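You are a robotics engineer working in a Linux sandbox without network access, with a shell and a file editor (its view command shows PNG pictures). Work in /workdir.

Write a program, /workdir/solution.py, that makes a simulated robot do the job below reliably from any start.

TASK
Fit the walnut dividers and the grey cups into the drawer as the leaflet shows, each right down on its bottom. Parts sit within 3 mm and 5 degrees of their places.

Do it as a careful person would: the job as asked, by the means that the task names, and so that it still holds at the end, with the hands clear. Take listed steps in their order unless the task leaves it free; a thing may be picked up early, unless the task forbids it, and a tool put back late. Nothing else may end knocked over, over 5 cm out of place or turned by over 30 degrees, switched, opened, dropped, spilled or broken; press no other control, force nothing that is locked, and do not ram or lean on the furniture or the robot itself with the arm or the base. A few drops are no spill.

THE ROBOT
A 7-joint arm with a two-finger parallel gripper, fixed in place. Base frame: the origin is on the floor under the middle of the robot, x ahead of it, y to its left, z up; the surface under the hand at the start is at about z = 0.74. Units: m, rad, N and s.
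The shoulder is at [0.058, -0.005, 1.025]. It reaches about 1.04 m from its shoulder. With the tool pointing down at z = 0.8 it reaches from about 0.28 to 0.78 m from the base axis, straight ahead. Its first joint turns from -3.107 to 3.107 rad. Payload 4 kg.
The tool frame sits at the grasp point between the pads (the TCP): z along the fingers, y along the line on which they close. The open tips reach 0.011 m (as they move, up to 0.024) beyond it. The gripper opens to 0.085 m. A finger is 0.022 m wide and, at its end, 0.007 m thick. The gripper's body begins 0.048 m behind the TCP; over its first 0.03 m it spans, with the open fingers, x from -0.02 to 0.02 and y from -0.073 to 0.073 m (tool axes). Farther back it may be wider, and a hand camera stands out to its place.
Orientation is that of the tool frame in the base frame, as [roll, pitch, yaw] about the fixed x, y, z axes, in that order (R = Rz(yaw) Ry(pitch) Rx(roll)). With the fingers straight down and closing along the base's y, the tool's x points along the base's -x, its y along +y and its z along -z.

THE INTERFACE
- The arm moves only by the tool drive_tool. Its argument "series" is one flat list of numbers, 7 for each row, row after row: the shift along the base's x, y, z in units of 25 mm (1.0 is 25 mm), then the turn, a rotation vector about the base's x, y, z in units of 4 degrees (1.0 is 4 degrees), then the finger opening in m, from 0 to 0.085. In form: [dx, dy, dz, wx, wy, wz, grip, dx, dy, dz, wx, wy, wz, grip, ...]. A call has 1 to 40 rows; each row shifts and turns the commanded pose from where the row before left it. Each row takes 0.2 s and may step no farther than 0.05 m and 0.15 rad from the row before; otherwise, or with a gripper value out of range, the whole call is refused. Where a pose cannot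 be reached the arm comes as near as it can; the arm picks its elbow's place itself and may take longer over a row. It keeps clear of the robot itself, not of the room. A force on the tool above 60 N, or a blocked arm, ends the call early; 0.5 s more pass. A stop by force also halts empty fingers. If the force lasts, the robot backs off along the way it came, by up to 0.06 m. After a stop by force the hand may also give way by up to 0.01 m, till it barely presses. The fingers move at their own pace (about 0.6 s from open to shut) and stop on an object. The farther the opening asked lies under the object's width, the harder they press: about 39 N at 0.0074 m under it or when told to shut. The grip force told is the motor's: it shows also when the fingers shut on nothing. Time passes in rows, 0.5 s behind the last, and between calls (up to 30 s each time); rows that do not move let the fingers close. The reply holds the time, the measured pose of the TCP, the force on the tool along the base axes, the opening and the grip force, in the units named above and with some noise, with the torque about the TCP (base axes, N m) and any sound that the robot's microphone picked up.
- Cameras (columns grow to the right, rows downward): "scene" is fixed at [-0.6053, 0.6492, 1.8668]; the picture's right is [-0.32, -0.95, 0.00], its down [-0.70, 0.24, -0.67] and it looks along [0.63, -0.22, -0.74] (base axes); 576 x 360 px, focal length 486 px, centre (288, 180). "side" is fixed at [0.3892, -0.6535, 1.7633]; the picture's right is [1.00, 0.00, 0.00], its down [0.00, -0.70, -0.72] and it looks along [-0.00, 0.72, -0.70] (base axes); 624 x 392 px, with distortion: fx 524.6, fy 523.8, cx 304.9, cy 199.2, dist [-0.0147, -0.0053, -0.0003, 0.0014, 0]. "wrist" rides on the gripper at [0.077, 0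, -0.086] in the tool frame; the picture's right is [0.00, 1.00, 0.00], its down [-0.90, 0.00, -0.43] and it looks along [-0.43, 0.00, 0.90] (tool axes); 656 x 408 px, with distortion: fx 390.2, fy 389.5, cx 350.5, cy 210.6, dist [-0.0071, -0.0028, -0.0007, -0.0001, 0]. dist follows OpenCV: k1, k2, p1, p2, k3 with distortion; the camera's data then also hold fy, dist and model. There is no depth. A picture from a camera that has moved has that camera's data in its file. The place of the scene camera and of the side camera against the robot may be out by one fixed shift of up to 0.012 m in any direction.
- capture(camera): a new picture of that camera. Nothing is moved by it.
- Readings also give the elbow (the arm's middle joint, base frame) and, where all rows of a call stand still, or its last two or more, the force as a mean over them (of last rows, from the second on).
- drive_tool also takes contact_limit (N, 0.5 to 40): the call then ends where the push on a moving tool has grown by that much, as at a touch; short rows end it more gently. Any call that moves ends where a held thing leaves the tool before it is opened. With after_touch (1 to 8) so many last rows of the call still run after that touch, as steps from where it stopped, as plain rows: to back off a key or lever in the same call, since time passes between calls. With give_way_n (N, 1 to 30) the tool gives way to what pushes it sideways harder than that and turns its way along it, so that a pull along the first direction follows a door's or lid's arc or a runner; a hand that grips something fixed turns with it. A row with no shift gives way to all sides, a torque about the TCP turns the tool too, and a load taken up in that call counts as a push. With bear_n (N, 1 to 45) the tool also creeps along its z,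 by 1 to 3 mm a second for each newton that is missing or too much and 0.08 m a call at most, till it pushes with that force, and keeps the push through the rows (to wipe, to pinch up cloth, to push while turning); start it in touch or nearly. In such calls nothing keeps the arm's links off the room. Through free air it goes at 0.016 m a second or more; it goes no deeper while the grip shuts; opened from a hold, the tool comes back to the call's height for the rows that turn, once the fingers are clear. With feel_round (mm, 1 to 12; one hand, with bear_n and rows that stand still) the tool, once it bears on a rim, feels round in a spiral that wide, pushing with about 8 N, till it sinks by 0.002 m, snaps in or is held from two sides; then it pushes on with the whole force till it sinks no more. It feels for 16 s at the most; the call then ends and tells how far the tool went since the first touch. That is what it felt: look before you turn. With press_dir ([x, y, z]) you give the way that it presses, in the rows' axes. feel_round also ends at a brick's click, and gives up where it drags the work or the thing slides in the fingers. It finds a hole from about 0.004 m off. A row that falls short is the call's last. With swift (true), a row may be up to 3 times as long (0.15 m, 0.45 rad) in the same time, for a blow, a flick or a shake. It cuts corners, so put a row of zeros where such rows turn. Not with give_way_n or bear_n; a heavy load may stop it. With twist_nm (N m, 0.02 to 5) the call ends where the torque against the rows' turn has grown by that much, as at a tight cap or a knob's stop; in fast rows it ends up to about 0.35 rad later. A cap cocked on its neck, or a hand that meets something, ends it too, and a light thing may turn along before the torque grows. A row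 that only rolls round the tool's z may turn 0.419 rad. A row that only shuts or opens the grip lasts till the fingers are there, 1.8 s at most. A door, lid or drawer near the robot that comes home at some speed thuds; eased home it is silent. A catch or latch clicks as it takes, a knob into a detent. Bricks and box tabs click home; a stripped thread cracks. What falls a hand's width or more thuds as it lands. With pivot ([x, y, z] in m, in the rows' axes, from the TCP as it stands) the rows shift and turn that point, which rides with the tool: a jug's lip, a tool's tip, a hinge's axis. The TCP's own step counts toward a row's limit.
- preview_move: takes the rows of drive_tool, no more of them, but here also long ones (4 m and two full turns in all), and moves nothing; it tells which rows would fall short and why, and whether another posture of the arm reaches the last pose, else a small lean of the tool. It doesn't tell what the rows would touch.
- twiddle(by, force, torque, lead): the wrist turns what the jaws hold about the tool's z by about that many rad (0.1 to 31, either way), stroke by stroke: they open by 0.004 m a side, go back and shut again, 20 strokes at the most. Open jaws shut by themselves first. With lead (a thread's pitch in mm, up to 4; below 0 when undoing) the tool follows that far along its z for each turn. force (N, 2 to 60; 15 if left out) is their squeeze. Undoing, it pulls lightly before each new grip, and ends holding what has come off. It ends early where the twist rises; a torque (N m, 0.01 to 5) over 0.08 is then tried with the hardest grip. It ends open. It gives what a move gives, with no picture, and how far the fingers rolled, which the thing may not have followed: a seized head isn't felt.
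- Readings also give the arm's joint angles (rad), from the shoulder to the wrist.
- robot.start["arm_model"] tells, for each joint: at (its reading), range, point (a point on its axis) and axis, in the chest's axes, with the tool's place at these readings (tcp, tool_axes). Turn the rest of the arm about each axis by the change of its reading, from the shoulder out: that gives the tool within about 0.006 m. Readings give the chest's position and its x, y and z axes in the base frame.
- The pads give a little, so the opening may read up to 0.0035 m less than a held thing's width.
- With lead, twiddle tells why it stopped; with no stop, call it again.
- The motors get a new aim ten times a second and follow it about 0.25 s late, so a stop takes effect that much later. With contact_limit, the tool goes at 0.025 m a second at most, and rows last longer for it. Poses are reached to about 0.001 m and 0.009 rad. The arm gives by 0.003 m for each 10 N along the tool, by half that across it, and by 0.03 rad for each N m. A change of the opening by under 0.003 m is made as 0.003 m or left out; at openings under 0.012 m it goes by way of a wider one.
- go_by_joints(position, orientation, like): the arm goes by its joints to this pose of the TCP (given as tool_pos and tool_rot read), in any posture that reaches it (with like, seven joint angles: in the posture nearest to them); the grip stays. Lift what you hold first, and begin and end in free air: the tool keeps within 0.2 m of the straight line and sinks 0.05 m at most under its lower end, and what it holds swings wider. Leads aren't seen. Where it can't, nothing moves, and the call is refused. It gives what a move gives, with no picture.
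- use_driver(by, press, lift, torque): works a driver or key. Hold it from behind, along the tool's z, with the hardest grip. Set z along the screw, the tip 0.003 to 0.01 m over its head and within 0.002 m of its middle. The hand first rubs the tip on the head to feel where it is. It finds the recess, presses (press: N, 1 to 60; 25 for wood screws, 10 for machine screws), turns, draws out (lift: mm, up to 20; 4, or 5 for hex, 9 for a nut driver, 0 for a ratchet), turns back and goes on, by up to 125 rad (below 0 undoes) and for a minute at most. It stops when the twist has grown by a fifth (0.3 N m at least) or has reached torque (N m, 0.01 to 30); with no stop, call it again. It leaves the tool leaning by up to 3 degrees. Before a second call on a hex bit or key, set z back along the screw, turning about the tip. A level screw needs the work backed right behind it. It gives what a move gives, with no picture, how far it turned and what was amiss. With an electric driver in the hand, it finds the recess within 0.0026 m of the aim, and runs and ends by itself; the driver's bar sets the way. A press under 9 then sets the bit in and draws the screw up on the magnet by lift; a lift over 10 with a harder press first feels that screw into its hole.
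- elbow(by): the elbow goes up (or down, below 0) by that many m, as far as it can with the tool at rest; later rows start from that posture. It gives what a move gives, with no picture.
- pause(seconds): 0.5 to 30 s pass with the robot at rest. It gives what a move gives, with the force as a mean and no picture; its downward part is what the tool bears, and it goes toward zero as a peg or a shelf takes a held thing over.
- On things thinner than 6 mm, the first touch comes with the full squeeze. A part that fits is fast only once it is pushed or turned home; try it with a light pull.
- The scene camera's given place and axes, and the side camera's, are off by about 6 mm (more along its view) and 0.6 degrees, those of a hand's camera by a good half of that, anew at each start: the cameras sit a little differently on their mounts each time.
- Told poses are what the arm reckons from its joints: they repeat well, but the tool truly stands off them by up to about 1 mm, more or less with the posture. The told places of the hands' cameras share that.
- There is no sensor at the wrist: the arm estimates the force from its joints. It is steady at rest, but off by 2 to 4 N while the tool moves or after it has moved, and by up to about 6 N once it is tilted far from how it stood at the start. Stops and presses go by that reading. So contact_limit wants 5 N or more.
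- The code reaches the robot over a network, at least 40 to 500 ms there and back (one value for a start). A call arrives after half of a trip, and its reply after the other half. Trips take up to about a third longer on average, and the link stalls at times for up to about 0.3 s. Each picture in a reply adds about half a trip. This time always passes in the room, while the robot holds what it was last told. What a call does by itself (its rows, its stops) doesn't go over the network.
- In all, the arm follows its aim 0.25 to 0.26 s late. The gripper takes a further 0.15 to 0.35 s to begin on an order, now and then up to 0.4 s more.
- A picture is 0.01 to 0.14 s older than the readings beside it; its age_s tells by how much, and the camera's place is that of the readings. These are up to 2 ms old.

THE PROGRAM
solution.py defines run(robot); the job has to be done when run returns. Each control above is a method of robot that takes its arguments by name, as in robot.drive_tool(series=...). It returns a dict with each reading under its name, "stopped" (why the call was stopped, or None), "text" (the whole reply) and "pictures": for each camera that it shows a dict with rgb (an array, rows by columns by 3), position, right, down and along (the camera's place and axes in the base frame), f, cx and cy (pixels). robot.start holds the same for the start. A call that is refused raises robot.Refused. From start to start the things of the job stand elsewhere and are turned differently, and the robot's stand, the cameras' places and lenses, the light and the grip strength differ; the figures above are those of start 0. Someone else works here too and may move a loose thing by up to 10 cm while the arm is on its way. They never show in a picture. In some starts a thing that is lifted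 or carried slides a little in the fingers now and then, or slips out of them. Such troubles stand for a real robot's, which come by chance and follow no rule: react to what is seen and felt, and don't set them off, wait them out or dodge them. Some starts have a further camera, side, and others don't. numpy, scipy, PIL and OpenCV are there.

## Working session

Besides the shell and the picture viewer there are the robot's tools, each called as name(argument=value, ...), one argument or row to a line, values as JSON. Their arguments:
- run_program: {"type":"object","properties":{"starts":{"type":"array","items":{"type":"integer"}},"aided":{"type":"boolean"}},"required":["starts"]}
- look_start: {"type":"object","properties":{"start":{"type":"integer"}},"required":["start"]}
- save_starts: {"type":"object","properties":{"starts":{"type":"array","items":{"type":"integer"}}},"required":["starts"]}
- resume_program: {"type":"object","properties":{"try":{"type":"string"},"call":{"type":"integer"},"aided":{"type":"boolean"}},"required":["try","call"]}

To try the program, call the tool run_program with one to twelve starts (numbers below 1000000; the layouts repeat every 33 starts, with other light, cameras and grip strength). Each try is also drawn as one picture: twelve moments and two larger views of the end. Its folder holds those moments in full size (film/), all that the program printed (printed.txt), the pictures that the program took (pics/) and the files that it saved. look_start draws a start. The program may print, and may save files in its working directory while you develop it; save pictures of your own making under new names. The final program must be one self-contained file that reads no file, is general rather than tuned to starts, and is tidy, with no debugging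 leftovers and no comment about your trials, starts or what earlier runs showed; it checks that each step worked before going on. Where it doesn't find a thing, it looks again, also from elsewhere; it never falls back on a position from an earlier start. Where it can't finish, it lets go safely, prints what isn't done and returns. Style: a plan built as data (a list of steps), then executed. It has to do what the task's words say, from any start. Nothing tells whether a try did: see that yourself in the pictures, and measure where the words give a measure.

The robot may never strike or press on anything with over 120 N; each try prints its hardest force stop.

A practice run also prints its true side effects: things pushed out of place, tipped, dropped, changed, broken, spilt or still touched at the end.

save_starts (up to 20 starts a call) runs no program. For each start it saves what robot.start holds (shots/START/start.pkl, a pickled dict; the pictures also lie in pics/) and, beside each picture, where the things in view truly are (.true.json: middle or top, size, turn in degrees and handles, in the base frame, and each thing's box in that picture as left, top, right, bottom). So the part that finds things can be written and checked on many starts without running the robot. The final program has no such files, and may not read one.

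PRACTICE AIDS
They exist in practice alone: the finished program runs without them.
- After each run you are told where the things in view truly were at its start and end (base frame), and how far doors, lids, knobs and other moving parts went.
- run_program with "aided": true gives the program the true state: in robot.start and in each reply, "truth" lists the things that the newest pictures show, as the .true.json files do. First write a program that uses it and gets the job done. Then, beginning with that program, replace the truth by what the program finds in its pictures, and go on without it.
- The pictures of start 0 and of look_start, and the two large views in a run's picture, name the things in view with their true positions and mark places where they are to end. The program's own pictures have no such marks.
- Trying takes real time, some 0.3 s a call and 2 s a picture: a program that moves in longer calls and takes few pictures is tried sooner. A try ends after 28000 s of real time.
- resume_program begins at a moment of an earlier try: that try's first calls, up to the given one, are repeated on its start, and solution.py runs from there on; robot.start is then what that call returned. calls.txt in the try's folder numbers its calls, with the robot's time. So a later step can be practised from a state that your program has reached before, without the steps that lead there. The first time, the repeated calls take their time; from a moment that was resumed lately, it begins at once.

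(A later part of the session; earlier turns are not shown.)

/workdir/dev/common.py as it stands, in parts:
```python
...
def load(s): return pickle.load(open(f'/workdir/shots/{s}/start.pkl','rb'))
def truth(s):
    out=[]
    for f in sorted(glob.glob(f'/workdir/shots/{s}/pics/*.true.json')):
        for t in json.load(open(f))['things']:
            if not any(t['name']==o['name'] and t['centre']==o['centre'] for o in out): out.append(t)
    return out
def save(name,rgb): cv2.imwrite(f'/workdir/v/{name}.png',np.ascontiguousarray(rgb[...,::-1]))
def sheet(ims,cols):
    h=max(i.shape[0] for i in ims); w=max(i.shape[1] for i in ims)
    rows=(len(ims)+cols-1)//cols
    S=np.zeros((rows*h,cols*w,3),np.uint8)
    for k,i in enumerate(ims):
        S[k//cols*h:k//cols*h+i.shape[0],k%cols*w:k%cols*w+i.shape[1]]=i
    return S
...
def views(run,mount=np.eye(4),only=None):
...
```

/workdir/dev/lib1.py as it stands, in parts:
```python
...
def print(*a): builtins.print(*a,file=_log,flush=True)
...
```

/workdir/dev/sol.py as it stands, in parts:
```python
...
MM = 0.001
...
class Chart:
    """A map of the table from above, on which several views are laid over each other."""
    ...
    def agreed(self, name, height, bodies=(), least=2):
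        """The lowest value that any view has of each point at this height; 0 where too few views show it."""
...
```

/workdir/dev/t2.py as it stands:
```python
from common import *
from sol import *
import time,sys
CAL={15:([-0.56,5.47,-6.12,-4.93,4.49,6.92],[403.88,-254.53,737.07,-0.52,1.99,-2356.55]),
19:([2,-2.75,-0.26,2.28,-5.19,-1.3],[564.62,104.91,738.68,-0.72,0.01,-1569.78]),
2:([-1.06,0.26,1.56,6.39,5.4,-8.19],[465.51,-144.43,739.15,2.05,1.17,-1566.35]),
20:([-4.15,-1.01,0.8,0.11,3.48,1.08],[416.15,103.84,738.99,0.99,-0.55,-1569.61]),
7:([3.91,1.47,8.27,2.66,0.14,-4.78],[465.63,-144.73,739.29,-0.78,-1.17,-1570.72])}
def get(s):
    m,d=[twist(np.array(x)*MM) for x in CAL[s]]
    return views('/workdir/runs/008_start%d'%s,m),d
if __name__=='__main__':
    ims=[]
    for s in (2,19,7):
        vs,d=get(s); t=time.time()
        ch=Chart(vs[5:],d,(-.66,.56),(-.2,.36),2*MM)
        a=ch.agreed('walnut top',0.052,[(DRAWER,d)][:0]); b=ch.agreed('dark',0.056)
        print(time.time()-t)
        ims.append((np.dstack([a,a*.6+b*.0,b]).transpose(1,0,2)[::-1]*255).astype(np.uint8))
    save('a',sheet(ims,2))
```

```bash
cd /workdir; cat src/p2_vision.py
```

```text
# ---------------------------------------------------------------------------------- pictures

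def ramp(values, low, high):
    return np.clip((values - low) / (high - low), 0, 1).astype(np.float32)


def camera_pose(picture):
    T = pose(*picture["position"])
    T[:3, :3] = Rotation.from_matrix(np.c_[picture["right"], picture["down"], picture["along"]]).as_matrix()
    return T


class View:
    """A picture with its camera. For the hand camera, the fingers are masked out."""

    def __init__(self, picture, mount=np.eye(4), tool=None, opening=None):
        self.image = cv2.GaussianBlur(np.asarray(picture["rgb"], np.float32), (0, 0), 0.7)
        self.told = camera_pose(picture)
        self.camera = self.told @ mount
        self.focal = np.array([picture["f"], picture.get("fy", picture["f"])])
        self.centre = np.array([picture["cx"], picture["cy"]]) - 0.5
        self.lens = np.asarray(picture.get("dist", np.zeros(5)), float)
        self.tool, self.opening = tool, opening
        self.free = np.ones(self.image.shape[:2], np.uint8)
        if tool is not None:
            for box in finger_boxes(opening):
                outline = cv2.convexHull(self.project(carry(tool, lattice(*box))).round().astype(np.int32))
                cv2.fillConvexPoly(self.free, outline, 0)
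        self.free = cv2.erode(self.free, np.ones((9, 9), np.uint8), borderValue=0)

    def project(self, points):
        seen = carry(inv(self.camera), points)
        x, y = np.clip(seen[:, :2] / np.maximum(seen[:, 2:], MM), -2, 2).T
        k1, k2, p1, p2, k3 = self.lens
        r = np.minimum(x * x + y * y, 2)
        bend = 1 + r * (k1 + r * (k2 + r * k3))
        return self.centre + self.focal * np.c_[x * bend + 2 * p1 * x * y + p2 * (r + 2 * x * x),
                                                y * bend + 2 * p2 * x * y + p1 * (r + 2 * y * y)]

    def shows(self, points, bodies=()):
        """Which of the points are in the picture, behind neither a finger nor one of the bodies."""
        shown = self.read(self.free, points) > 0
        for solid, T in bodies:
            shown[shown] = ~solid.hides(carry(inv(T), self.camera[:3, 3]), carry(inv(T), points[shown]))
        return shown

    def read(self, layer, points):
        pixels = np.clip(self.project(points).round().astype(int), 0, np.array(layer.shape[1::-1]) - 1)
        return layer[pixels[:, 1], pixels[:, 0]]

    def layer(self, name):
        """How much each pixel looks like walnut, pale wood or the dark inside of a cup: 0 to 1."""
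        logs = np.log(self.image + 6)
        red, yellow, light = logs[..., 0] - logs[..., 1], logs[..., 1] - logs[..., 2], self.image[..., 1]
        grey = (abs(red) < 0.12) & (abs(yellow) < 0.1) & (light > 90)
        if grey.mean() > 0.05:
            red, yellow = red - np.median(red[grey]), yellow - np.median(yellow[grey])
            light = light / np.percentile(light[grey], 30)
        else:
            light = light / 160
        walnut = ramp(red - 0.45 * yellow, 0.05, 0.13) * ramp(yellow, 0.0, 0.08)
        if name == "walnut":
            return walnut
        if name == "walnut top":
            return walnut * ramp(light, -0.6, 0.8)
        if name == "pale":
            return ramp(yellow, 0.04, 0.12) * ramp(red, -0.04, 0.0) * (1 - walnut)
        return ramp(light, 0.75, 0.3) * ramp(red, 0.16, 0.08) * ramp(yellow, 0.2, 0.1)

    def edge_offsets(self, pixels, normals, reach):
        """How far along its normal the nearest clear edge is from each pixel, and its contrast."""
        steps = np.arange(-reach - 1, reach + 1.25, 0.5)
        profile = 0
        for aside in (-1.5, 0, 1.5):
            at = (pixels + aside * normals[:, ::-1] * (1, -1))[:, None] + steps[:, None] * normals[:, None]
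            profile = profile + cv2.remap(self.image, at.astype(np.float32), None, cv2.INTER_CUBIC,
                                          borderMode=cv2.BORDER_REPLICATE) / 3
        slope = norm(profile[:, 2:] - profile[:, :-2], axis=2)
        before, here, after, steps = slope[:, :-2], slope[:, 1:-1], slope[:, 2:], steps[2:-2]
        peaks = here * ((here >= before) & (here > after))
        best = np.arange(len(pixels)), (np.sqrt(peaks) * np.exp(-(steps / reach) ** 2)).argmax(1)
        fine = 0.25 * (before - after)[best] / np.minimum((before - 2 * here + after)[best], -1e-6)
        return steps[best[1]] + np.clip(fine, -0.5, 0.5), peaks[best]


# ---------------------------------------------------------------- fitting shapes to pictures

Fit = namedtuple("Fit", "pose match count information")


def outline(view, solid, T, others=()):
    """The visible edge points of a body, with their pixels, normals and edge numbers."""
    ends = view.project(carry(T, solid.edges.reshape(-1, 3))).reshape(-1, 2, 2)
    lengths = norm(ends[:, 1] - ends[:, 0], axis=1)
    points, along, edge = solid.edge_points(np.clip(lengths / 3.5, 0, 30 + lengths / 10).astype(int))
    shown = view.shows(carry(T, points), [(solid, T), *others])
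    points, along, edge = points[shown], along[shown], edge[shown]
    pixels = view.project(carry(T, points))
    ahead = view.project(carry(T, points + along * MM)) - pixels
    normals = ahead[:, ::-1] * (-1, 1) / np.maximum(norm(ahead, axis=1), 1e-9)[:, None]

    eye = carry(inv(T), view.camera[:3, 3])
    aside = np.cross(points - eye, along)
    aside *= 0.02 * MM / np.maximum(norm(aside, axis=1), 1e-9)[:, None]
    outer = ~(solid.hides(eye, eye + 3 * (points + aside - eye)) & solid.hides(eye, eye + 3 * (points - aside - eye)))
    clear = np.ones(len(points), bool)
    a, b = cKDTree(pixels).query_pairs(4, output_type="ndarray").T
    gaps = abs(((pixels[a] - pixels[b]) * normals[a]).sum(1))
    crowded = (edge[a] != edge[b]) & (abs((normals[a] * normals[b]).sum(1)) > 0.8) & (0.3 < gaps) & (gaps < 3)
    for one, other in ((a, b), (b, a)):
        clear[one[crowded & (outer[other] | ~outer[one])]] = False
    return points[clear], pixels[clear], normals[clear], edge[clear]


def fit(views, solid, guess, doubt, others=(), reaches=(6, 4, 3, 2, 2), start=None, pivot=np.eye(4)):
    """Moves a body till its edges lie on the pictures' edges.

    doubt: how far the guess may be off along and about the axes of the body's pivot, in mm and degrees.
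    The match is the share of the visible edges that have an edge of the picture on them.
    """
    prior = np.diag((np.array(doubt) * np.repeat([MM, DEG], 3)) ** -2.0)
    placed = lambda six: guess @ pivot @ twist(six) @ inv(pivot)
    six = np.zeros(6) if start is None else untwist(inv(guess @ pivot) @ start @ pivot)
    match, count, information = 0.0, 0, np.zeros((6, 6))
    for reach in reaches:
        slopes, gaps, weights, edges = [], [], [], []
        for number, view in enumerate(views):
            points, pixels, normals, edge = outline(view, solid, placed(six), others)
            if len(points):
                gap, contrast = view.edge_offsets(pixels, normals, reach)
                moved = [view.project(carry(placed(six + d), points)) for d in 1e-5 * np.eye(6)]
                slopes.append(np.stack([((m - pixels) * normals).sum(1) / 1e-5 for m in moved], 1))
                gaps.append(gap)
                weights.append(ramp(contrast, 2.5, 9))
                edges.append(edge + number * len(solid.edges))
        if not slopes:
            return Fit(guess, 0.0, 0, information)
        slopes, gaps, weights, edges = map(np.concatenate, (slopes, gaps, weights, edges))
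        members = np.unique(edges)[:, None] == edges
        both, step = np.c_[slopes, gaps], np.zeros(6)
        for width in np.array([1.5, 1, 0.7, 0.5, 0.5, 0.5]) * reach / 1.3:
            # Each point is off by its own noise, and each edge as a whole by its bevel and blur.
            trust = weights / (1 + ((gaps - slopes @ step) / width) ** 2) ** 2 / 0.5 ** 2
            sums = (members * trust) @ both
            normal = (both.T * trust) @ both - (sums.T / (members @ trust + 0.25 ** -2)) @ sums
            information = normal[:6, :6]
            step = np.linalg.solve(information + prior, normal[:6, 6] - prior @ six)
        six = six + step
        match = np.average((abs(gaps - slopes @ step) < 1) & (weights > 0.15), weights=np.bincount(edges)[edges] ** -0.5)
        count = len(gaps)
    return Fit(placed(six), float(match), count, information)


def search(views, solid, guess, doubt, others=(), span=6 * MM, pivot=np.eye(4)):
    """The best of several fits that start from places round the guess."""
    trials = [fit(views, solid, guess, doubt, others, (7, 5, 3), guess @ pose(x, y), pivot)
              for x, y in lattice((0, -span, span), (0, -span, span))]
    return fit(views, solid, guess, doubt, others, (3, 2, 2), max(trials, key=lambda f: f.match).pose, pivot)


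def calibrate(views, fits):
    """The camera's true seat on the hand and the drawer's pose, from the drawer seen from several sides."""
    def misfit(x):
        drawer = fits[0].pose @ twist(x[6:])
        terms = [x[:6] / np.repeat([5 * MM, 0.5 * DEG], 3), drawer[2, :2] / (0.05 * DEG),
                 [(drawer[2, 3] - TABLE_Z) / (0.7 * MM)]]
        for view, found in zip(views, fits):
            in_camera = inv(view.camera) @ found.pose
            own = inv(found.information + np.eye(6))
            move = np.stack([untwist(in_camera @ twist(d) @ inv(in_camera)) / 1e-6 for d in 1e-6 * np.eye(6)], 1)
            spread = move @ own @ move.T + np.diag(np.repeat([0.3 * MM, 0.03 * DEG], 3) ** 2)
            error = untwist(inv(view.told @ twist(x[:6])) @ drawer @ inv(in_camera))
            terms.append(np.linalg.solve(np.linalg.cholesky(spread), error))
        return np.concatenate(terms)

    x = least_squares(misfit, np.zeros(12), x_scale=MM, loss="soft_l1", f_scale=2).x
    return twist(x[:6]), fits[0].pose @ twist(x[6:])


# ----------------------------------------------------------------------- searching the table

class Chart:
    """A map of the table from above, on which several views are laid over each other."""

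    def __init__(self, views, frame, xs, ys, cell):
        self.views, self.frame, self.cell = views, frame, cell
        self.xs, self.ys = np.arange(*xs, cell), np.arange(*ys, cell)

    def agreed(self, name, height, bodies=(), least=2):
        """The lowest value that any view has of each point at this height; 0 where too few views show it."""
        points = carry(self.frame, lattice(self.xs, self.ys, [height]))
        lowest, counts = np.ones(len(points), np.float32), np.zeros(len(points), int)
        for view in self.views:
            shown = view.shows(points, bodies)
            lowest[shown] = np.minimum(lowest[shown], view.read(view.layer(name), points[shown]))
            counts += shown
        return (lowest * (counts >= least)).reshape(len(self.xs), len(self.ys))

    def score(self, layer, patches, yaw):
        """At each cell, the weighted sum of the layer's means over patches (weight, boxes in mm)."""
        half = int(max(np.hypot(*np.abs(np.reshape(b, (2, 2))).max(1)) for _, boxes in patches for b in boxes)
                   * MM / self.cell) + 1
        offsets = np.arange(-half, half + 1) * self.cell / MM
        x, y = carry(pose(yaw=-yaw), lattice(offsets, offsets, [0])).T[:2]
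        soft = self.cell / MM
        kernel = 0
        for weight, boxes in patches:
            cover = sum(ramp(np.minimum.reduce([x - x0, x1 - x, y - y0, y1 - y]), -soft / 2, soft / 2)
                        for x0, x1, y0, y1 in boxes)
            kernel = kernel + weight * cover / cover.sum()
        return cv2.filter2D(layer, -1, kernel.reshape(len(offsets), -1), borderType=cv2.BORDER_CONSTANT)

    def peaks(self, terms, yaws, least, apart):
        """Score and pose of the places where the (layer, patches) terms add up best."""
        best, turn = np.full((len(self.xs), len(self.ys)), -9, np.float32), 0
        for yaw in yaws:
            total = sum(self.score(layer, patches, yaw) for layer, patches in terms)
            best, turn = np.maximum(best, total), np.where(total > best, yaw, turn)
        found = []
        while best.max() > least and len(found) < 16:
            i, j = np.unravel_index(best.argmax(), best.shape)
            found.append((best[i, j], self.frame @ pose(self.xs[i], self.ys[j], 0, turn[i, j])))
            best[np.hypot(self.xs[:, None] - self.xs[i], self.ys - self.ys[j]) < apart] = -9
        return found


def frame_boxes(x, y, width):
    """The four sides of a rectangle's border, from its inner half-sizes."""
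    return [(-x, x, y, y + width), (-x, x, -y - width, -y), (x, x + width, -y, y), (-x - width, -x, -y, y)]


def spot_drawer(views):
    """Score and rough pose of the best match for a pale rim with a walnut front, or None."""
    chart = Chart(views, pose(z=TABLE_Z), (-0.3, 1.0), (-0.9, 0.9), 5 * MM)
    rim = [(1, frame_boxes(195, 99, 12)), (-1, [(-140, 140, -45, 45)]), (-0.5, frame_boxes(213, 117, 10))]
    front = [(0.7, [(207, 226, -120, 120)]), (-0.3, [(232, 245, -120, 120)])]
    terms = [(chart.agreed("pale", WALL, least=1), rim), (chart.agreed("walnut", FRONT - 5 * MM, least=1), front)]
    found = chart.peaks(terms, np.arange(0, 360, 3) * DEG, 0.5, 2.0)
    return found[0] if found else None


def blobs(chart, layer):
    """Pose, length, width and filling of the rectangle round each patch of a layer."""
    mask = cv2.morphologyEx((layer > 0.35).astype(np.uint8), cv2.MORPH_CLOSE, np.ones((5, 5), np.uint8))
    count, labels = cv2.connectedComponents(mask)
    for label in range(1, count):
        cells = np.argwhere(labels == label)
        middle, sides, angle = cv2.minAreaRect(cells.astype(np.float32))
        x, y = np.array([chart.xs[0], chart.ys[0]]) + np.array(middle) * chart.cell
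        width, length = np.sort(sides) + 1
        yield (chart.frame @ pose(x, y, 0, (angle + 90 * (sides[1] > sides[0])) * DEG),
               length * chart.cell, width * chart.cell, len(cells) / (length * width))


def spot_parts(views, drawer):
    """The dividers and cups that stand on the table round the drawer."""
    chart = Chart(views, drawer, (-0.7, 0.64), (-0.22, 0.4), 2 * MM)
    outside = (abs(chart.xs[:, None] - 0.012) > 0.224) | (abs(chart.ys) > 0.114 + 0.018 * (chart.xs[:, None] > 0.19))
    found = []
    for T, length, width, _ in blobs(chart, chart.agreed("walnut top", KINDS["crossbar"].foot + PLATE) * outside):
        found += [Part(name, raised(T, kind.foot)) for name, kind in KINDS.items()
                  if name != "cup" and width < 22 * MM and abs(length - np.ptp(kind.solid.bounds[0])) < 14 * MM]
    for T, length, width, filling in blobs(chart, chart.agreed("dark", 56 * MM) * outside):
        if 42 * MM < width and length < 68 * MM and filling > 0.75:
            found.append(Part("cup", T))
    return found
```

```bash
cd /workdir; cat src/p3_arm.py src/p4_job.py
```

```text
# ----------------------------------------------------------------------------------- the arm

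class Trouble(Exception):
    """A step did not work."""


def azimuth(T):
    return np.arctan2(*(T[:2, 3] - SHOULDER[:2])[::-1])


def heading(T):
    """The tool's turn about the vertical, whatever its lean."""
    _, _, z, w = Rotation.from_matrix((T @ inv(FINGERS_DOWN))[:3, :3]).as_quat()
    return 2 * np.arctan2(z, w)


def roll(T):
    """About what the last joint reads at this pose."""
    return wrap(heading(T) - azimuth(T))


def stretch(T):
    """From the shoulder to the wrist at this pose of the tool."""
    return norm(carry(T, [0, 0, -WRIST_TO_TCP]) - SHOULDER)


def leaned(T, about, angle):
    """The pose turned about a point, so that the wrist comes toward the robot."""
    side = azimuth(pose(*about))
    return pose(*about, side) @ pitched(-angle) @ inv(pose(*about, side)) @ T


def within_reach(T, about, limit=0.72):
    """The pose, leaned about a point no more than the arm's length asks for."""
    options = [leaned(T, about, angle) for angle in np.arange(0, 60, 0.5) * DEG]
    return next((o for o in options if stretch(o) <= limit), min(options, key=stretch))


def between(a, b, share):
    T = np.eye(4)
    T[:3, :3] = twist(untwist(b @ inv(a)) * share)[:3, :3] @ a[:3, :3]
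    T[:3, 3] = a[:3, 3] + share * (b[:3, 3] - a[:3, 3])
    return T


def difference(a, b):
    """The shift and the turn, in the base's axes, that lead from pose a to pose b."""
    return np.r_[b[:3, 3] - a[:3, 3], untwist(b @ inv(a))[3:]]


def rows_for(a, b, step):
    change = difference(a, b)
    return int(np.ceil(max(norm(change[:3]) / step, norm(change[3:]) / 0.13, 1e-6)))


class Arm:
    """Moves the tool to poses, and keeps track of the pose that the arm was last told."""

    def __init__(self, robot):
        self.robot = robot
        self.read(robot.start)
        self.aim, self.grip = self.tool, WIDE_OPEN
        self.mount = np.eye(4)
        self.camera_on_tool = inv(self.tool) @ camera_pose(robot.start["pictures"]["wrist"])

    def read(self, reply):
        self.tool = pose(*reply["tool_pos"])
        self.tool[:3, :3] = Rotation.from_euler("xyz", reply["tool_rot"]).as_matrix()
        self.force, self.torque = np.array(reply["wrist_force"]), np.array(reply["torque"])
        self.opening, self.joints = reply["opening"], reply["joint angles"]
        self.stopped = reply["stopped"]

    def drive(self, poses, **options):
        """One row for each pose. Tells whether all of them ran."""
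        swings = 0
        while poses:
            way = [self.aim] + poses[:40]
            series = [float(v) for a, b in zip(way, way[1:])
                      for v in (*difference(a, b) / np.repeat([25 * MM, 4 * DEG], 3), self.grip)]
            self.read(self.robot.drive_tool(series=series, **options))
            if not self.stopped:
                self.aim, poses = way[-1], poses[40:]
                continue
            row = int(np.clip(int((re.findall(r"row (\d+)", self.stopped) or [1])[0]), 1, len(way) - 1))
            self.aim = self.tool
            if "row's line" in self.stopped:
                line, gone = way[row][:3, 3] - way[row - 1][:3, 3], self.tool[:3, 3] - way[row - 1][:3, 3]
                self.aim = between(way[row - 1], way[row], gone @ line / (line @ line + 1e-12))
            if "robot's body" not in self.stopped or swings == 4:
                return False
            swings += 1
            self.move_elbow(-0.04 if self.joints[2] * self.joints[0] < 0 else 0.1)
            poses = self.rows_to(way[row], 0.02) + poses[row:]
        return True

    def glide(self, poses):
        """Drives through free air, where the reading also tells how far the aim has drifted."""
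        if not self.drive(poses + poses[-1:]):
            raise Trouble(f"the arm was stopped on its way: {self.stopped}")
        drift = difference(self.aim, self.tool)
        self.aim = between(self.aim, self.tool, 1 if norm(drift[:3]) > 2.5 * MM or norm(drift[3:]) > DEG else 0.3)

    def move_elbow(self, by):
        self.read(self.robot.elbow(by=by))
        self.aim = self.tool

    def rows_to(self, target, step):
        count = rows_for(self.aim, target, step)
        return [between(self.aim, target, (n + 1) / count) for n in range(count)]

    def line(self, target, step=0.025, rest=0, **options):
        return self.drive(self.rows_to(target, step) + [target] * rest, **options)

        self.grip = opening
        self.drive([self.aim] * 2)

    def travel(self, target, height=0.0, step=0.04):
        """Rises to the height, swings round the robot without winding up the wrist, and comes down."""
        ends = [raised(T, max(0, height - T[2, 3])) for T in (self.aim, target)]
        ends = [T if stretch(T) < 0.728 else within_reach(T, T[:3, 3], 0.728) for T in ends]
        rolls = [self.joints[6] + wrap(roll(ends[0]) - self.joints[6]), roll(ends[1])]
        polar = np.array([[azimuth(T), norm(T[:2, 3] - SHOULDER[:2]), T[2, 3], r] for T, r in zip(ends, rolls)])
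        leans = [pose(yaw=-heading(T)) @ T for T in ends]
        fine = [between(self.aim, ends[0], s) for s in np.linspace(0, 1, 20)]
        for share in np.linspace(0, 1, 200):
            side, radius, z, turn = polar[0] + share * (polar[1] - polar[0])
            T = pose(yaw=side + turn) @ between(*leans, share)
            T[:3, 3] = SHOULDER[0] + radius * np.cos(side), SHOULDER[1] + radius * np.sin(side), z
            fine.append(T)
        fine += [between(ends[1], target, s) for s in np.linspace(0, 1, 20)]
        changes = np.array([difference(a, b) for a, b in zip(fine, fine[1:])])
        way = np.r_[0, np.cumsum(np.maximum(norm(changes[:, :3], axis=1) / step, norm(changes[:, 3:], axis=1) / 0.14))]
        count = int(way[-1]) + 3
        speeds = np.minimum.reduce([np.ones(count), np.arange(1, count + 1) / 3, np.arange(count, 0, -1) / 3])
        marks = np.interp(np.cumsum(speeds) / speeds.sum() * way[-1], way, np.arange(len(fine)))
        poses = [between(fine[int(m)], fine[min(int(m) + 1, len(fine) - 1)], m % 1) for m in marks[:-1]]
        self.glide(poses + [target])

    def viewpoint(self, point, distance, like, up=8 * DEG):
        """The tool's pose, turned like the given one, for a picture that has the point so far up."""
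        T = pose(*-like[:3, 3]) @ like
        T[:3, 3] = point - carry(T @ self.camera_on_tool, distance * np.array([0, -np.sin(up), np.cos(up)]))
        return within_reach(T, point, 0.70)

    def look(self):
        picture = self.robot.capture(camera="wrist")["pictures"]["wrist"]
        self.tool = camera_pose(picture) @ inv(self.camera_on_tool)
        return View(picture, self.mount, self.tool, self.opening)


# -------------------------------------------------------------------------- choosing a grasp

Grasp = namedtuple("Grasp", "part tool turn")       # turn: of the part in its place, degrees


def seat_of(step, turn=0):
    return pose(step.x * MM, step.y * MM, FLOOR, (step.turn + turn) * DEG)


def jaws(kind):
    """The openings for going round a part, holding it and letting it go."""
    width = np.ptp(KINDS[kind].solid.bounds[1])
    return (width + 0.016, width - 0.003, width + 0.006) if kind == "cup" else (width + 0.008, 0.0, width + 0.008)


def grip_on(kind, side, tilt, bite):
    """The tool's pose in the part's frame, with the camera toward one side and tilted up on it."""
    solid = KINDS[kind].solid
    tips = solid.bounds[2, 1] - bite * MM + 11 * MM * abs(np.sin(tilt))
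    return (pose(z=tips, yaw=side * DEG) @ pitched(-tilt) @ FINGERS_DOWN
            @ pose(z=-tip_reach(np.ptp(solid.bounds[1]))))


def clearance(tool, opening, bodies):
    points = carry(tool, hand_points(opening))
    return min([solid.distance(carry(inv(T), points)) for solid, T in bodies
                if solid.distance(carry(inv(T), tool[None, :3, 3])) < 0.15], default=1.0)


def choose_grasp(step, parts, drawer, filled, among):
    """The most upright grasp, on one of the parts, that has reach and room at both of its places."""
    kind, options = KINDS[step.kind], []
    for part in among:
        for side in (0, 90, 180, 270) if step.kind == "cup" else (0, 180):
            for tilt, bite in lattice(np.arange(-20, 51, 2) * DEG, kind.bites):
                grip = grip_on(step.kind, side, tilt, bite)
                tool = part.pose @ grip
                short = max(0, stretch(raised(tool, 20 * MM)) - 0.724)
                if short > 25 * MM or abs(roll(tool)) > 150 * DEG:
                    continue
                for turn in kind.turns:
                    placed = drawer @ seat_of(step, turn) @ grip
                    if 0.3 < stretch(placed) and stretch(raised(placed, 0.1)) < 0.724 and abs(roll(placed)) < 150 * DEG:
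                        cost = (abs(tilt) + max(0, -tilt) + short / (1 * MM) * 3 * DEG + 0.2 * stretch(tool)
                                + 0.03 * (abs(roll(tool)) + abs(roll(placed))) + 0.2 * DEG * (25 - bite) ** 1.5)
                        options.append((cost, part, tool, turn, placed))
    wide, _, free = jaws(step.kind)
    for _, part, tool, turn, placed in sorted(options, key=lambda option: option[0]):
        bodies = [(filled, drawer)] + [(KINDS[p.kind].solid, p.pose) for p in parts if p is not part]
        if clearance(placed, free, [(filled, drawer)]) > 2 * MM and clearance(tool, wide, bodies) > 2.5 * MM:
            return Grasp(part, tool, turn)
    raise Trouble(f"no {step.kind} is within reach")


# ----------------------------------------------------------------------------------- the job

STRAIGHT_DOWN = 17 * DEG    # the tool's tilt at which the camera looks straight down
CARRY = 0.91                # a height of the TCP at which a held part clears the drawer


class Job:
    def __init__(self, robot):
        self.robot, self.arm = robot, Arm(robot)
        self.drawer, self.filled, self.parts = None, DRAWER, []

    def look_at(self, frame, x, y, distance, facing=90, tilt=STRAIGHT_DOWN):
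        """A picture of the point x, y of a frame on the table."""
        like = pose(yaw=yaw_of(frame) + facing * DEG) @ pitched(-tilt) @ FINGERS_DOWN
        self.arm.travel(self.arm.viewpoint(carry(frame, [x, y, 0.05]), distance, like), CARRY)
        return self.arm.look()

    def find_drawer(self):
        rough = spot_drawer([View(self.robot.start["pictures"]["scene"])])[1]
        view = self.look_at(rough, 0, 0, 0.42)
        rough = spot_drawer([view])[1]
        first = fit([view], DRAWER, rough, (10, 10, 5, 0.5, 0.5, 3), reaches=(10, 8, 6, 4, 3, 2))
        views, fits = [view], [first]
        for x, y, facing in [(0.1, 0, 90), (0.1, 0, 180), (-0.1, 0, 90), (-0.1, 0, 0)]:
            views.append(self.look_at(first.pose, x, y, 0.24, facing, 0))
            fits.append(search(views[-1:], DRAWER, first.pose, (8, 8, 5, 0.5, 0.5, 1), span=8 * MM))
            if abs(self.arm.joints[2]) > 0.4:
                self.arm.move_elbow(0.2)
        self.arm.mount, self.drawer = calibrate(views, fits)
        note("calib", [(round(float(f.match), 2), f.count) for f in fits], untwist(self.arm.mount) / MM, untwist(self.drawer) / MM)

    def survey(self):
        spots = [(-0.28, -0.06), (-0.45, -0.06), (-0.45, 0.18), (-0.3, 0.18), (-0.08, 0.18), (0.16, 0.18),
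                 (0.38, 0.18), (0.42, -0.06), (0.26, -0.06)]
        self.parts = spot_parts([self.look_at(self.drawer, x, y, 0.40) for x, y in spots], self.drawer)
        note("survey", [(p.kind[:2], *(carry(inv(self.drawer), p.pose[:3, 3])[:2] / MM).round().astype(int).tolist()) for p in self.parts])

    def bodies(self, without=None):
        return [(self.filled, self.drawer)] + [(KINDS[p.kind].solid, p.pose) for p in self.parts if p is not without]

    def pick(self, step):
        arm, solid = self.arm, KINDS[step.kind].solid
        self.parts = [Part(p.kind, p.pose @ pose(yaw=np.pi * (p.kind == "long divider" and (inv(self.drawer) @ p.pose)[0, 0] < 0))) for p in self.parts]
        grasp = choose_grasp(step, self.parts, self.drawer, self.filled, [p for p in self.parts if p.kind == step.kind])
        part = grasp.part
        arm.grip = WIDE_OPEN
        half = solid.bounds[0, 1]
        end = carry(part.pose, [0, 0, solid.bounds[2, 1]]) + half * grasp.tool[:3, 0] * (1, 1, 0)
        arm.travel(arm.viewpoint(end, 0.14 + 0.7 * half, grasp.tool, 21 * DEG), CARRY)
        view = arm.look()
        found = search([view], solid, part.pose, (5, 5, 0.3, 0.1, 0.1, 4), self.bodies(part), span=4 * MM)
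        note(step, "tilt", np.degrees(np.arccos(-grasp.tool[2, 2])), "roll", roll(grasp.tool) / DEG, "seen", found.match, found.count, untwist(inv(part.pose) @ found.pose) / U, np.array(arm.joints))
        if found.match < 0.5:
            raise Trouble("not seen")
        self.parts = [p for p in self.parts if p is not part]
        grip = inv(part.pose) @ grasp.tool
        tool = found.pose @ grip
        tips = carry(tool, [0, 0, 0.02])
        over = lambda height: within_reach(raised(tool, height), tips + [0, 0, height], 0.73)
        arm.grip, tight, _ = jaws(step.kind)
        arm.travel(over(36 * MM))
        if not arm.line(over(0), 0.005, contact_limit=10):
            raise Trouble("touched")
        note("down", difference(tool, arm.tool) / U, arm.force)
        arm.set_grip(tight)
        note("shut", arm.opening / MM, difference(tool, arm.tool) / U, arm.force, _rec[-1][2]["grasp_force"])
        off = untwist(inv(grip) @ inv(found.pose) @ arm.tool)
        held = inv(grip @ twist(off * [1, 0, 1, 0, 1, 0]))
        arm.drive([over(h * MM) for h in (2, 5, 10, 16, 24, 36, 50, 60)])
        note("up", arm.opening / MM, arm.force)
        return held, grasp.turn

    def in_hand(self, view, solid, held):
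        guess, pivot = view.tool @ held, inv(held) @ pose(z=0.02)
        trials = [fit([view], solid, guess, (4, 1.5, 4, 0.1, 8, 0.4), (), (7, 5, 3, 2, 2),
                      guess @ pivot @ pitched(angle * DEG) @ inv(pivot), pivot) for angle in (0, -5, 5)]
        found = max(trials, key=lambda f: f.match)
        slide = untwist(inv(guess @ pivot) @ found.pose @ pivot)
        if abs(slide[4]) < 1.3 * DEG:
            found = fit([view], solid, guess, (2, 1.5, 1, 0.1, 0.15, 0.4), (), (4, 3, 2, 2), found.pose, pivot)
        note("   hand", found.match, found.count, slide / U, untwist(inv(guess @ pivot) @ found.pose @ pivot) / U)
        return inv(view.tool) @ found.pose

    def line_up(self, goal, held, half):
        arm = self.arm
        target = goal @ inv(held)
        about = lambda angle: pose(*target[:3, 3], angle) @ pose(*-target[:3, 3]) @ target
        arm.glide(arm.rows_to(target, 0.02))
        for n in range(5):
            off = untwist(inv(goal) @ arm.tool @ held)
            note("   settle", off / U)
            skewed = abs(off[5]) * half > 0.7 * MM
            if not skewed and norm(off[:2]) < 0.8 * MM:
                break
            arm.glide([about((-1) ** n * 2 * DEG)] * int(skewed) + [target])
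        return target

    def insert(self, step, held, turn):
        arm, solid = self.arm, KINDS[step.kind].solid
        seat = seat_of(step, turn)
        half = solid.bounds[0, 1]
        catches = {"long divider": [WALL], "crossbar": [WALL, FLOOR + PLATE / 2]}.get(
            step.kind, [WALL, FLOOR + PLATE] if step.y or step.kind == "cup" else [FLOOR + PLATE])
        over = lambda height: raised(self.drawer @ seat, height - FLOOR)
        margin = 2.5 * MM + half * 0.8 * DEG
        hover = catches[0] + margin + 2 * MM
        arm.travel(over(hover + half * DEG) @ inv(held), CARRY)
        for attempt in range(4):
            view = arm.look()
            held = self.in_hand(view, solid, held)
            there = fit([view], self.filled, self.drawer, (2, 2, 0.5, 0.05, 0.05, 0.3), [(solid, arm.tool @ held)], pivot=pose(*seat[:2, 3], WALL))
            note("   drawer", there.match, there.count, untwist(inv(self.drawer @ seat) @ there.pose @ seat) / U)
            self.drawer = there.pose
            error = lambda: untwist(inv(over(FLOOR)) @ arm.tool @ held) / U
            top = self.line_up(over(hover), held, half)
            at = lambda height, x=0, y=0: pose(*(over(0)[:3, :2] @ (x, y))) @ raised(top, height - hover)
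            swing = np.array([1.3, 1.8]) * (1 + 0.3 * attempt) * MM * (step.kind != "cup")
            eight = [(0, 0), (1, -1), (1, 1), (0, 0), (-1, -1), (-1, 1)]
            ok = True
            for catch in catches:
                for first, last in [(catch + margin - MM, catch - 2 * MM), (catch - 2 * MM, catch - margin - 2.5 * MM)]:
                    for wider in (1, 1.5, 2) if ok else ():
                        heights = np.linspace(first if wider == 1 else last, last, 12)
                        rows = arm.rows_to(at(heights[0]), 5 * MM) + [at(h, *wider * swing * eight[n % 6]) for n, h in enumerate(heights)]
                        ok = arm.drive(rows + [at(last)], contact_limit=12)
                        lag = error()[2] * MM - (last - FLOOR)
                        note("   enter", ok, error() - [0, 0, (last - FLOOR) / MM, 0, 0, 0], arm.force, arm.torque)
                        ok = ok and lag < 1.2 * MM
                        if ok:
                            break
            if ok:
                ok = arm.drive(arm.rows_to(at(FLOOR + 3 * MM), 5 * MM) + [at(FLOOR + h * MM) for h in (2, 1, 0, -1, -2, -3)], contact_limit=7)
                note("   lower", ok, error(), arm.force, arm.torque)
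                self.in_hand(arm.look(), solid, held)
                if error()[2] < 2:
                    break
            arm.line(raised(arm.aim, hover + half * 8 * DEG - FLOOR - error()[2] * MM), 0.01)
        else:
            raise Trouble("not in")
        arm.set_grip(jaws(step.kind)[2])
        note("   open", error(), arm.force)
        arm.line(raised(arm.aim, 0.05))
        self.filled = self.filled.joined(solid, seat)


U = np.repeat([MM, DEG], 3)


def run(robot):
    job = Job(robot)
    job.find_drawer()
    job.survey()
    for step in PLAN:
        mark(job)
        job.insert(step, *job.pick(step))
    job.arm.grip = WIDE_OPEN
    job.look_at(job.drawer, 0, 0, 0.36)
```

```bash
cd /workdir/dev; cat build.py rec.py resume.py common.py lg.sh; ./lg.sh 015 170 | head -80; ls ../runs/015_start4; nproc; free -g
```

```text
import sys,glob
src=''.join(open(f).read() for f in sorted(glob.glob('/workdir/src/p[0-9]_*.py')))
open('/workdir/dev/sol.py','w').write(src)
if len(sys.argv)>1:
    extra=''.join(open('/workdir/dev/'+f).read() for f in sys.argv[1:] if f!='final')
    open('/workdir/solution.py','w').write(src+extra)


# ---- development only
import pickle as _pk, os as _os, time as _time, traceback as _tb
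np.set_printoptions(precision=2, suppress=True, linewidth=220)
_log = open("log.txt", "w"); _rec = []; _pics = [0]
def note(*a):
    print("#%d p%d" % (len(_rec), _pics[0]), *[round(float(x), 2) if isinstance(x, (float, np.floating)) else x for x in a], file=_log, flush=True)
class _Recorder:
    def __init__(s, r): s.r = r; s.start = r.start; s.Refused = r.Refused
    def __getattr__(s, n):
        def call(**k):
            rep = getattr(s.r, n)(**k); keep = dict(rep)
            if rep.get("pictures"):
                _pics[0] += 1
                keep["pictures"] = {c: {**p, "rgb": cv2.imencode(".png", np.asarray(p["rgb"], np.uint8))[1]} for c, p in rep["pictures"].items()}
            _rec.append((n, k, keep))
            if rep.get("stopped") or "sound" in rep["text"] or "hear" in rep["text"]: note("  !!", n, (rep["stopped"] or "").split(";")[0][:90], [l for l in rep["text"].split("\n") if "sound" in l or "hear" in l])
            return rep
        return call
_run = run
def run(robot):
    t = _time.time()
    try: _run(_Recorder(robot))
    except BaseException: note(_tb.format_exc()); raise
    finally:
        note("real", _time.time() - t, "cpu", _time.process_time())
        _pk.dump((robot.start, _rec), open("rec.pkl", "wb"))
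_marks = []
def mark(job):
    st = {k: v for k, v in job.__dict__.items() if k not in ("robot", "arm", "filled", "parts")}
    st["parts"] = [tuple(p) for p in job.parts]
    _marks.append((_base[0] + len(_rec), st, {k: v for k, v in job.arm.__dict__.items() if k != "robot"}))
    _pk.dump(_marks, open("marks.pkl", "wb")); note("MARK", _base[1] + len(_marks) - 1, "call", _marks[-1][0], "t", _rec and [r[2]["t"] for r in _rec if "t" in r[2]][-1])
_base = [0, 0]
# usage: resume.py RUN MARK [LAST] -> solution.py that goes on from that mark
import sys,glob,pickle,base64,subprocess
d=glob.glob('/workdir/runs/%s*'%sys.argv[1])[0]; marks=pickle.load(open(d+'/marks.pkl','rb')); k=int(sys.argv[2]); last=int(sys.argv[3]) if len(sys.argv)>3 else 13
first=int([l for l in open(d+'/log.txt') if 'MARK' in l][0].split()[3]); m=marks[k-first]
src=''.join(open(f).read() for f in sorted(glob.glob('/workdir/src/p[0-9]_*.py')))
src+='''

def run(robot):
    import base64
    call, st, arm = _pk.loads(base64.b64decode(%r)); _base[:] = call, %d
    job = Job.__new__(Job); job.robot = robot; job.__dict__.update(st); job.parts = [Part(*p) for p in st["parts"]]
    job.arm = Arm.__new__(Arm); job.arm.__dict__.update(arm); job.arm.robot = robot
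    job.filled = DRAWER
    for step in PLAN[:%d]: job.filled = job.filled.joined(KINDS[step.kind].solid, seat_of(step))
    for step in PLAN[%d:%d]:
        mark(job)
        job.insert(step, *job.pick(step))
    job.arm.grip = WIDE_OPEN
    job.look_at(job.drawer, 0, 0, 0.36)
'''%(base64.b64encode(pickle.dumps(m)),k,k,k,last)
open('/workdir/solution.py','w').write(src+open('/workdir/dev/rec.py').read()); print('try',d.split('/')[-1],'call',m[0])
import pickle, json, glob, numpy as np, cv2
def load(s): return pickle.load(open(f'/workdir/shots/{s}/start.pkl','rb'))
def truth(s):
    out=[]
    for f in sorted(glob.glob(f'/workdir/shots/{s}/pics/*.true.json')):
        for t in json.load(open(f))['things']:
            if not any(t['name']==o['name'] and t['centre']==o['centre'] for o in out): out.append(t)
    return out
def save(name,rgb): cv2.imwrite(f'/workdir/v/{name}.png',np.ascontiguousarray(rgb[...,::-1]))
def sheet(ims,cols):
    h=max(i.shape[0] for i in ims); w=max(i.shape[1] for i in ims)
    rows=(len(ims)+cols-1)//cols
    S=np.zeros((rows*h,cols*w,3),np.uint8)
    for k,i in enumerate(ims):
        S[k//cols*h:k//cols*h+i.shape[0],k%cols*w:k%cols*w+i.shape[1]]=i
    return S
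np.set_printoptions(precision=2,suppress=True,linewidth=200)
def draw(view,items,k=1.5,mask=False):
    import sol
    im=np.clip(view.image,0,255).astype(np.uint8)
    if mask: im[view.free==0,1]=im[view.free==0,1]//2+100
    im=cv2.resize(im,None,fx=k,fy=k,interpolation=cv2.INTER_CUBIC)
    for i,(so,T) in enumerate(items):
        for u in sol.outline(view,so,T,items[:i]+items[i+1:])[1]: cv2.circle(im,tuple(np.round(((u+.5)*k-.5)*16).astype(int)),10,(0,0,255),-1,cv2.LINE_AA,4)
    return im
def record(run):
    d=glob.glob('/workdir/runs/%03d_*'%run)[0] if isinstance(run,int) else run
    st,rec=pickle.load(open(d+'/rec.pkl','rb'))
    return st,rec
def views(run,mount=np.eye(4),only=None):
    import sol
    from scipy.spatial.transform import Rotation
    st,rec=record(run); last=st; out=[]
    for i,(n,k,rep) in enumerate(rec):
        if 'tool_pos' in rep: last=rep
        if rep.get('pictures'):
            if only is not None and len(out)+1 not in only: out.append(None); continue
            c,p=list(rep['pictures'].items())[0]; p={**p,'rgb':cv2.imdecode(p['rgb'],1)}
            T=sol.pose(*last['tool_pos']); T[:3,:3]=Rotation.from_euler('xyz',last['tool_rot']).as_matrix()
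            v=sol.View(p,mount,T,last['opening']) if c=='wrist' else sol.View(p); v.rgb=p['rgb']; v.call=i+1; v.truth=rep.get('truth'); out.append(v)
    return out
#!/bin/bash
# compact log of a run
cat /workdir/runs/$1*/log.txt | grep -v -e ' up ' -e ' down ' -e ' open ' -e 'as much as was' -e '^  ' | sed 's/  */ /g; s/\[ /[/g; s/ \]/]/g; s/Step(panel=., kind=//' | cut -c1-${2:-170}
#13 p5 calib [(0.88, 1036), (0.83, 761), (0.87, 826), (0.89, 589), (0.89, 725)] [4.95 -0.11 -0.14 -1.42 -2.39 5.92] [414.5 54.67 740.03 0.01 -0.47 -1570.74]
#31 p14 survey [('sh', -300, -2), ('lo', -17, 186), ('lo', -15, 225), ('sh', 302, 119), ('sh', 304, -33), ('sh', 338, 94), ('sh', 348, -41), ('sh', 373, 68), ('sh', 393, 
#31 p14 MARK 0 call 31 t 58.0
#33 p15 'long divider', x=0, y=34.5, turn=0) tilt 0.02 roll 77.94 seen 0.94 225 [-1.39 -0.08 -0.1 0.02 0.03 -0.07] [0.35 0.73 -0.04 0.99 0.03 1.42 1.11]
#36 p15 shut 8.7 [0.04 -0.59 -0.25 0.1 0.06 0.12] [1.1 0.8 0.9] 29.8
#39 p16 hand 0.82 168 [0.11 -0.26 0.17 0.11 0.45 0.07] [-0.11 -0.27 0.22 0.07 0.03 0.04]
#39 p16 drawer 0.84 691 [0.03 0.17 -0.18 -0.05 0.06 0.]
#40 p16 settle [0.55 0.18 -0.36 0.17 0.12 0.02]
#41 p16 enter True [-0.09 0.15 -0.1 0.17 0.12 0.02] [1.2 0.8 -0.6] [-0.09 0.18 -0.12]
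#42 p16 enter True [-0.44 -0.12 -0.55 -0.06 0.07 -0.03] [2.3 1. -0.6] [-0.11 0.36 0.02]
#43 p16 lower False [0.2 -0.19 0.3 -0.06 0.07 -0.03] [-0.6 1. 1.2] [-0.25 0.02 0.02]
#44 p17 hand 0.87 211 [0.24 0.11 -0.66 0.05 -0.79 -0.06] [0.59 0.11 -0.67 0.06 -0.1 -0.03]
#46 p17 MARK 1 call 46 t 92.4
#48 p18 'long divider', x=0, y=-34.5, turn=0) tilt 0.02 roll 78.94 seen 0.95 223 [0. -0.51 -0.03 0.02 0.03 -0.29] [0.31 0.84 -0.09 0.78 0.06 1.53 1.12]
#51 p18 shut 8.7 [0.17 -0.02 0.47 -0.01 0.13 -0.19] [0.8 0.3 0.7] 29.6
#54 p19 hand 0.8 168 [0.35 -0.32 0.47 0.06 0.54 0.05] [0.13 -0.32 0.23 0.06 0.03 0.02]
#54 p19 drawer 0.78 994 [0.15 0.14 -0.16 0.12 -0. -0.01]
#55 p19 settle [-0.05 0.38 -0.06 -0.23 0.12 -0.]
#56 p19 enter True [-0.2 0.27 -0. -0.23 0.12 -0.] [0.4 0.8 -2.3] [-0.11 0.07 -0.06]
#57 p19 enter True [-0.09 0.19 -0.25 -0.05 0.12 -0.] [0.3 2.9 -0.5] [-0.21 0.13 -0.09]
#58 p19 lower False [-0.18 0.39 0.19 0.18 -0.11 -0.12] [0.7 -0.3 1.2] [0.12 0.12 0.]
#59 p20 hand 0.88 167 [-0.07 0.06 -0.42 -0.03 -1.23 -0.08] [0.46 0.06 -0.36 0.01 -0.08 0.]
#61 p20 MARK 2 call 61 t 125.4
#61 p20 Traceback (most recent call last):
<run_path>.Trouble: no crossbar is within reach

#61 p20 real 144.45 cpu 7.32
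calls.txt
film
film.png
log.txt
marks.pkl
pics
printed.txt
rec.pkl
solution.py
2
               total        used        free      shared  buff/cache   available
Mem:               3           0           3           0           0           3
Swap:              0           0           0
```

```bash
cd /workdir/dev; grep survey ../runs/01[2345]*/log.txt; cat t5.py; python3 - <<'E'
from common import *
for t in truth(4): print(t['name'], t['centre'], t.get('size'), t.get('turn'), [k for k in t if k not in('name','centre','size','turn')])
E
```

```text
../runs/012_start4/log.txt:#31 p14 survey [('cr', -293, 60), ('cr', -253, 56), ('lo', -18, 186), ('lo', -15, 225), ('sh', 301, 119), ('sh', 304, -33), ('sh', 338, 93), ('sh', 348, -41), ('sh', 372, 68), ('sh', 392, -46), ('cu', -365, 60), ('cu', -286, -122), ('cu', -280, 268)]
../runs/013_start4/log.txt:#31 p14 survey [('cr', -252, 55), ('lo', -18, 186), ('lo', -16, 224), ('sh', 301, 119), ('sh', 304, -32), ('sh', 337, 94), ('sh', 348, -39), ('sh', 372, 69), ('sh', 392, -45), ('cu', -366, 64), ('cu', -286, -122), ('cu', -281, 267)]
../runs/014_start4/log.txt:#31 p14 survey [('cr', -253, 55), ('lo', -18, 186), ('lo', -15, 225), ('sh', 301, 118), ('sh', 304, -34), ('sh', 337, 94), ('sh', 348, -40), ('sh', 373, 69), ('sh', 392, -46), ('cu', -365, 64), ('cu', -286, -122), ('cu', -281, 268)]
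../runs/015_start4/log.txt:#31 p14 survey [('sh', -300, -2), ('lo', -17, 186), ('lo', -15, 225), ('sh', 302, 119), ('sh', 304, -33), ('sh', 338, 94), ('sh', 348, -41), ('sh', 373, 68), ('sh', 393, -46), ('cu', -286, -121), ('cu', -280, 268)]
from t2 import *
NAME={'long divider':'long divider','notched crossbar':'crossbar','short divider':'short divider','square cup':'cup'}
def cmp(T,kind,tr):
    c=[t for t in tr if NAME.get(t['name'])==kind]
    t=min(c,key=lambda t:norm(T[:2,3]-t['centre'][:2]))
    return np.r_[(T[:2,3]-t['centre'][:2])/MM,(T[2,3]-t['foot_top_z'][0])/MM,wrap(yaw_of(T)-t['yaw']*DEG,np.pi/2)/DEG]
if __name__=='__main__':
  for s in CAL:
    vs,d=get(s); t=time.time(); vs=vs[5:]
    ps=spot_parts(vs,d); print(s,len(ps),time.time()-t)
    E=[];M=[]
    for p in ps:
        so=KINDS[p.kind].solid
        best=sorted(vs,key=lambda v:-v.shows(carry(p.pose,lattice(*so.bounds))).sum()+norm(v.camera[:3,3]-p.pose[:3,3]))[:3]
        others=[(DRAWER,d)]+[(KINDS[q.kind].solid,q.pose) for q in ps if q is not p]
        fs=[fit(best,so,p.pose@pose(yaw=a*DEG),(3,3,1,.5,.5,3),others,(4,3,2,2)) for a in ((0,180) if p.kind=='long divider' else (0,))]
        f=max(fs,key=lambda f:f.match)
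        E.append(np.r_[cmp(p.pose,p.kind,truth(s)),cmp(f.pose,p.kind,truth(s))]); M.append((p.kind[:2],*[round(float(f.match),2) for f in fs]))
        if len(fs)>1: print('long',wrap(yaw_of(f.pose)-yaw_of(d))/DEG,[f.count for f in fs])
    print(np.abs(E).max(0),np.mean(E,0),time.time()-t); print(M)
long divider [0.601, 0.073, 0.77] [0.395, 0.009, 0.044] None ['yaw', 'tilt', 'foot_top_z', 'box']
long divider [0.641, 0.07, 0.77] [0.395, 0.009, 0.044] None ['yaw', 'tilt', 'foot_top_z', 'box']
notched crossbar [0.475, 0.348, 0.77] [0.006, 0.202, 0.044] None ['yaw', 'tilt', 'foot_top_z', 'box']
notched crossbar [0.47, 0.307, 0.77] [0.006, 0.202, 0.044] None ['yaw', 'tilt', 'foot_top_z', 'box']
short divider [0.381, -0.248, 0.77] [0.006, 0.065, 0.044] None ['yaw', 'tilt', 'foot_top_z', 'box']
short divider [0.374, -0.293, 0.77] [0.006, 0.065, 0.044] None ['yaw', 'tilt', 'foot_top_z', 'box']
short divider [0.368, -0.337, 0.77] [0.006, 0.065, 0.044] None ['yaw', 'tilt', 'foot_top_z', 'box']
short divider [0.534, -0.247, 0.77] [0.006, 0.065, 0.044] None ['yaw', 'tilt', 'foot_top_z', 'box']
short divider [0.508, -0.283, 0.77] [0.006, 0.065, 0.044] None ['yaw', 'tilt', 'foot_top_z', 'box']
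short divider [0.481, -0.32, 0.77] [0.006, 0.065, 0.044] None ['yaw', 'tilt', 'foot_top_z', 'box']
square cup [0.29, 0.34, 0.769] [0.057, 0.057, 0.058] None ['yaw', 'tilt', 'foot_top_z', 'box']
square cup [0.475, 0.419, 0.769] [0.057, 0.057, 0.058] None ['yaw', 'tilt', 'foot_top_z', 'box']
square cup [0.683, 0.335, 0.769] [0.057, 0.057, 0.058] None ['yaw', 'tilt', 'foot_top_z', 'box']
grooved drawer [0.415, 0.045, 0.786] [0.433, 0.248, 0.092] None ['yaw', 'tilt', 'foot_top_z', 'box']
wide slotted block [0.508, -0.283, 0.751] [0.13, 0.05, 0.022] None ['yaw', 'tilt', 'foot_top_z', 'box']
wide slotted block [0.374, -0.293, 0.751] [0.13, 0.05, 0.022] None ['yaw', 'tilt', 'foot_top_z', 'box']
```

```bash
cd /workdir/dev; python3 build.py; cat > t9.py <<'E'
import sys,pickle,glob
from common import *
from sol import *
run=int(sys.argv[1])
d=glob.glob('/workdir/runs/%03d_*'%run)[0]
m=pickle.load(open(d+'/marks.pkl','rb'))[0]
drawer=m[1]['drawer']; mount=m[2]['mount']
vs=[v for v in views(run,mount,only=range(6,15)) if v]
save('a',cv2.resize(sheet([v.rgb for v in vs],3),None,fx=.6,fy=.6,interpolation=cv2.INTER_AREA))
chart = Chart(vs, drawer, (-0.7, 0.64), (-0.22, 0.4), 2 * MM)
a=chart.agreed("walnut top", 0.052); b=chart.agreed("dark",.056)
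im=np.dstack([a,a*0.7,b]).transpose(1,0,2)[::-1]
save('b',cv2.resize((im*255).astype(np.uint8),None,fx=1.6,fy=1.6))
E
python3 t9.py 15
```

```text
(no output)
```

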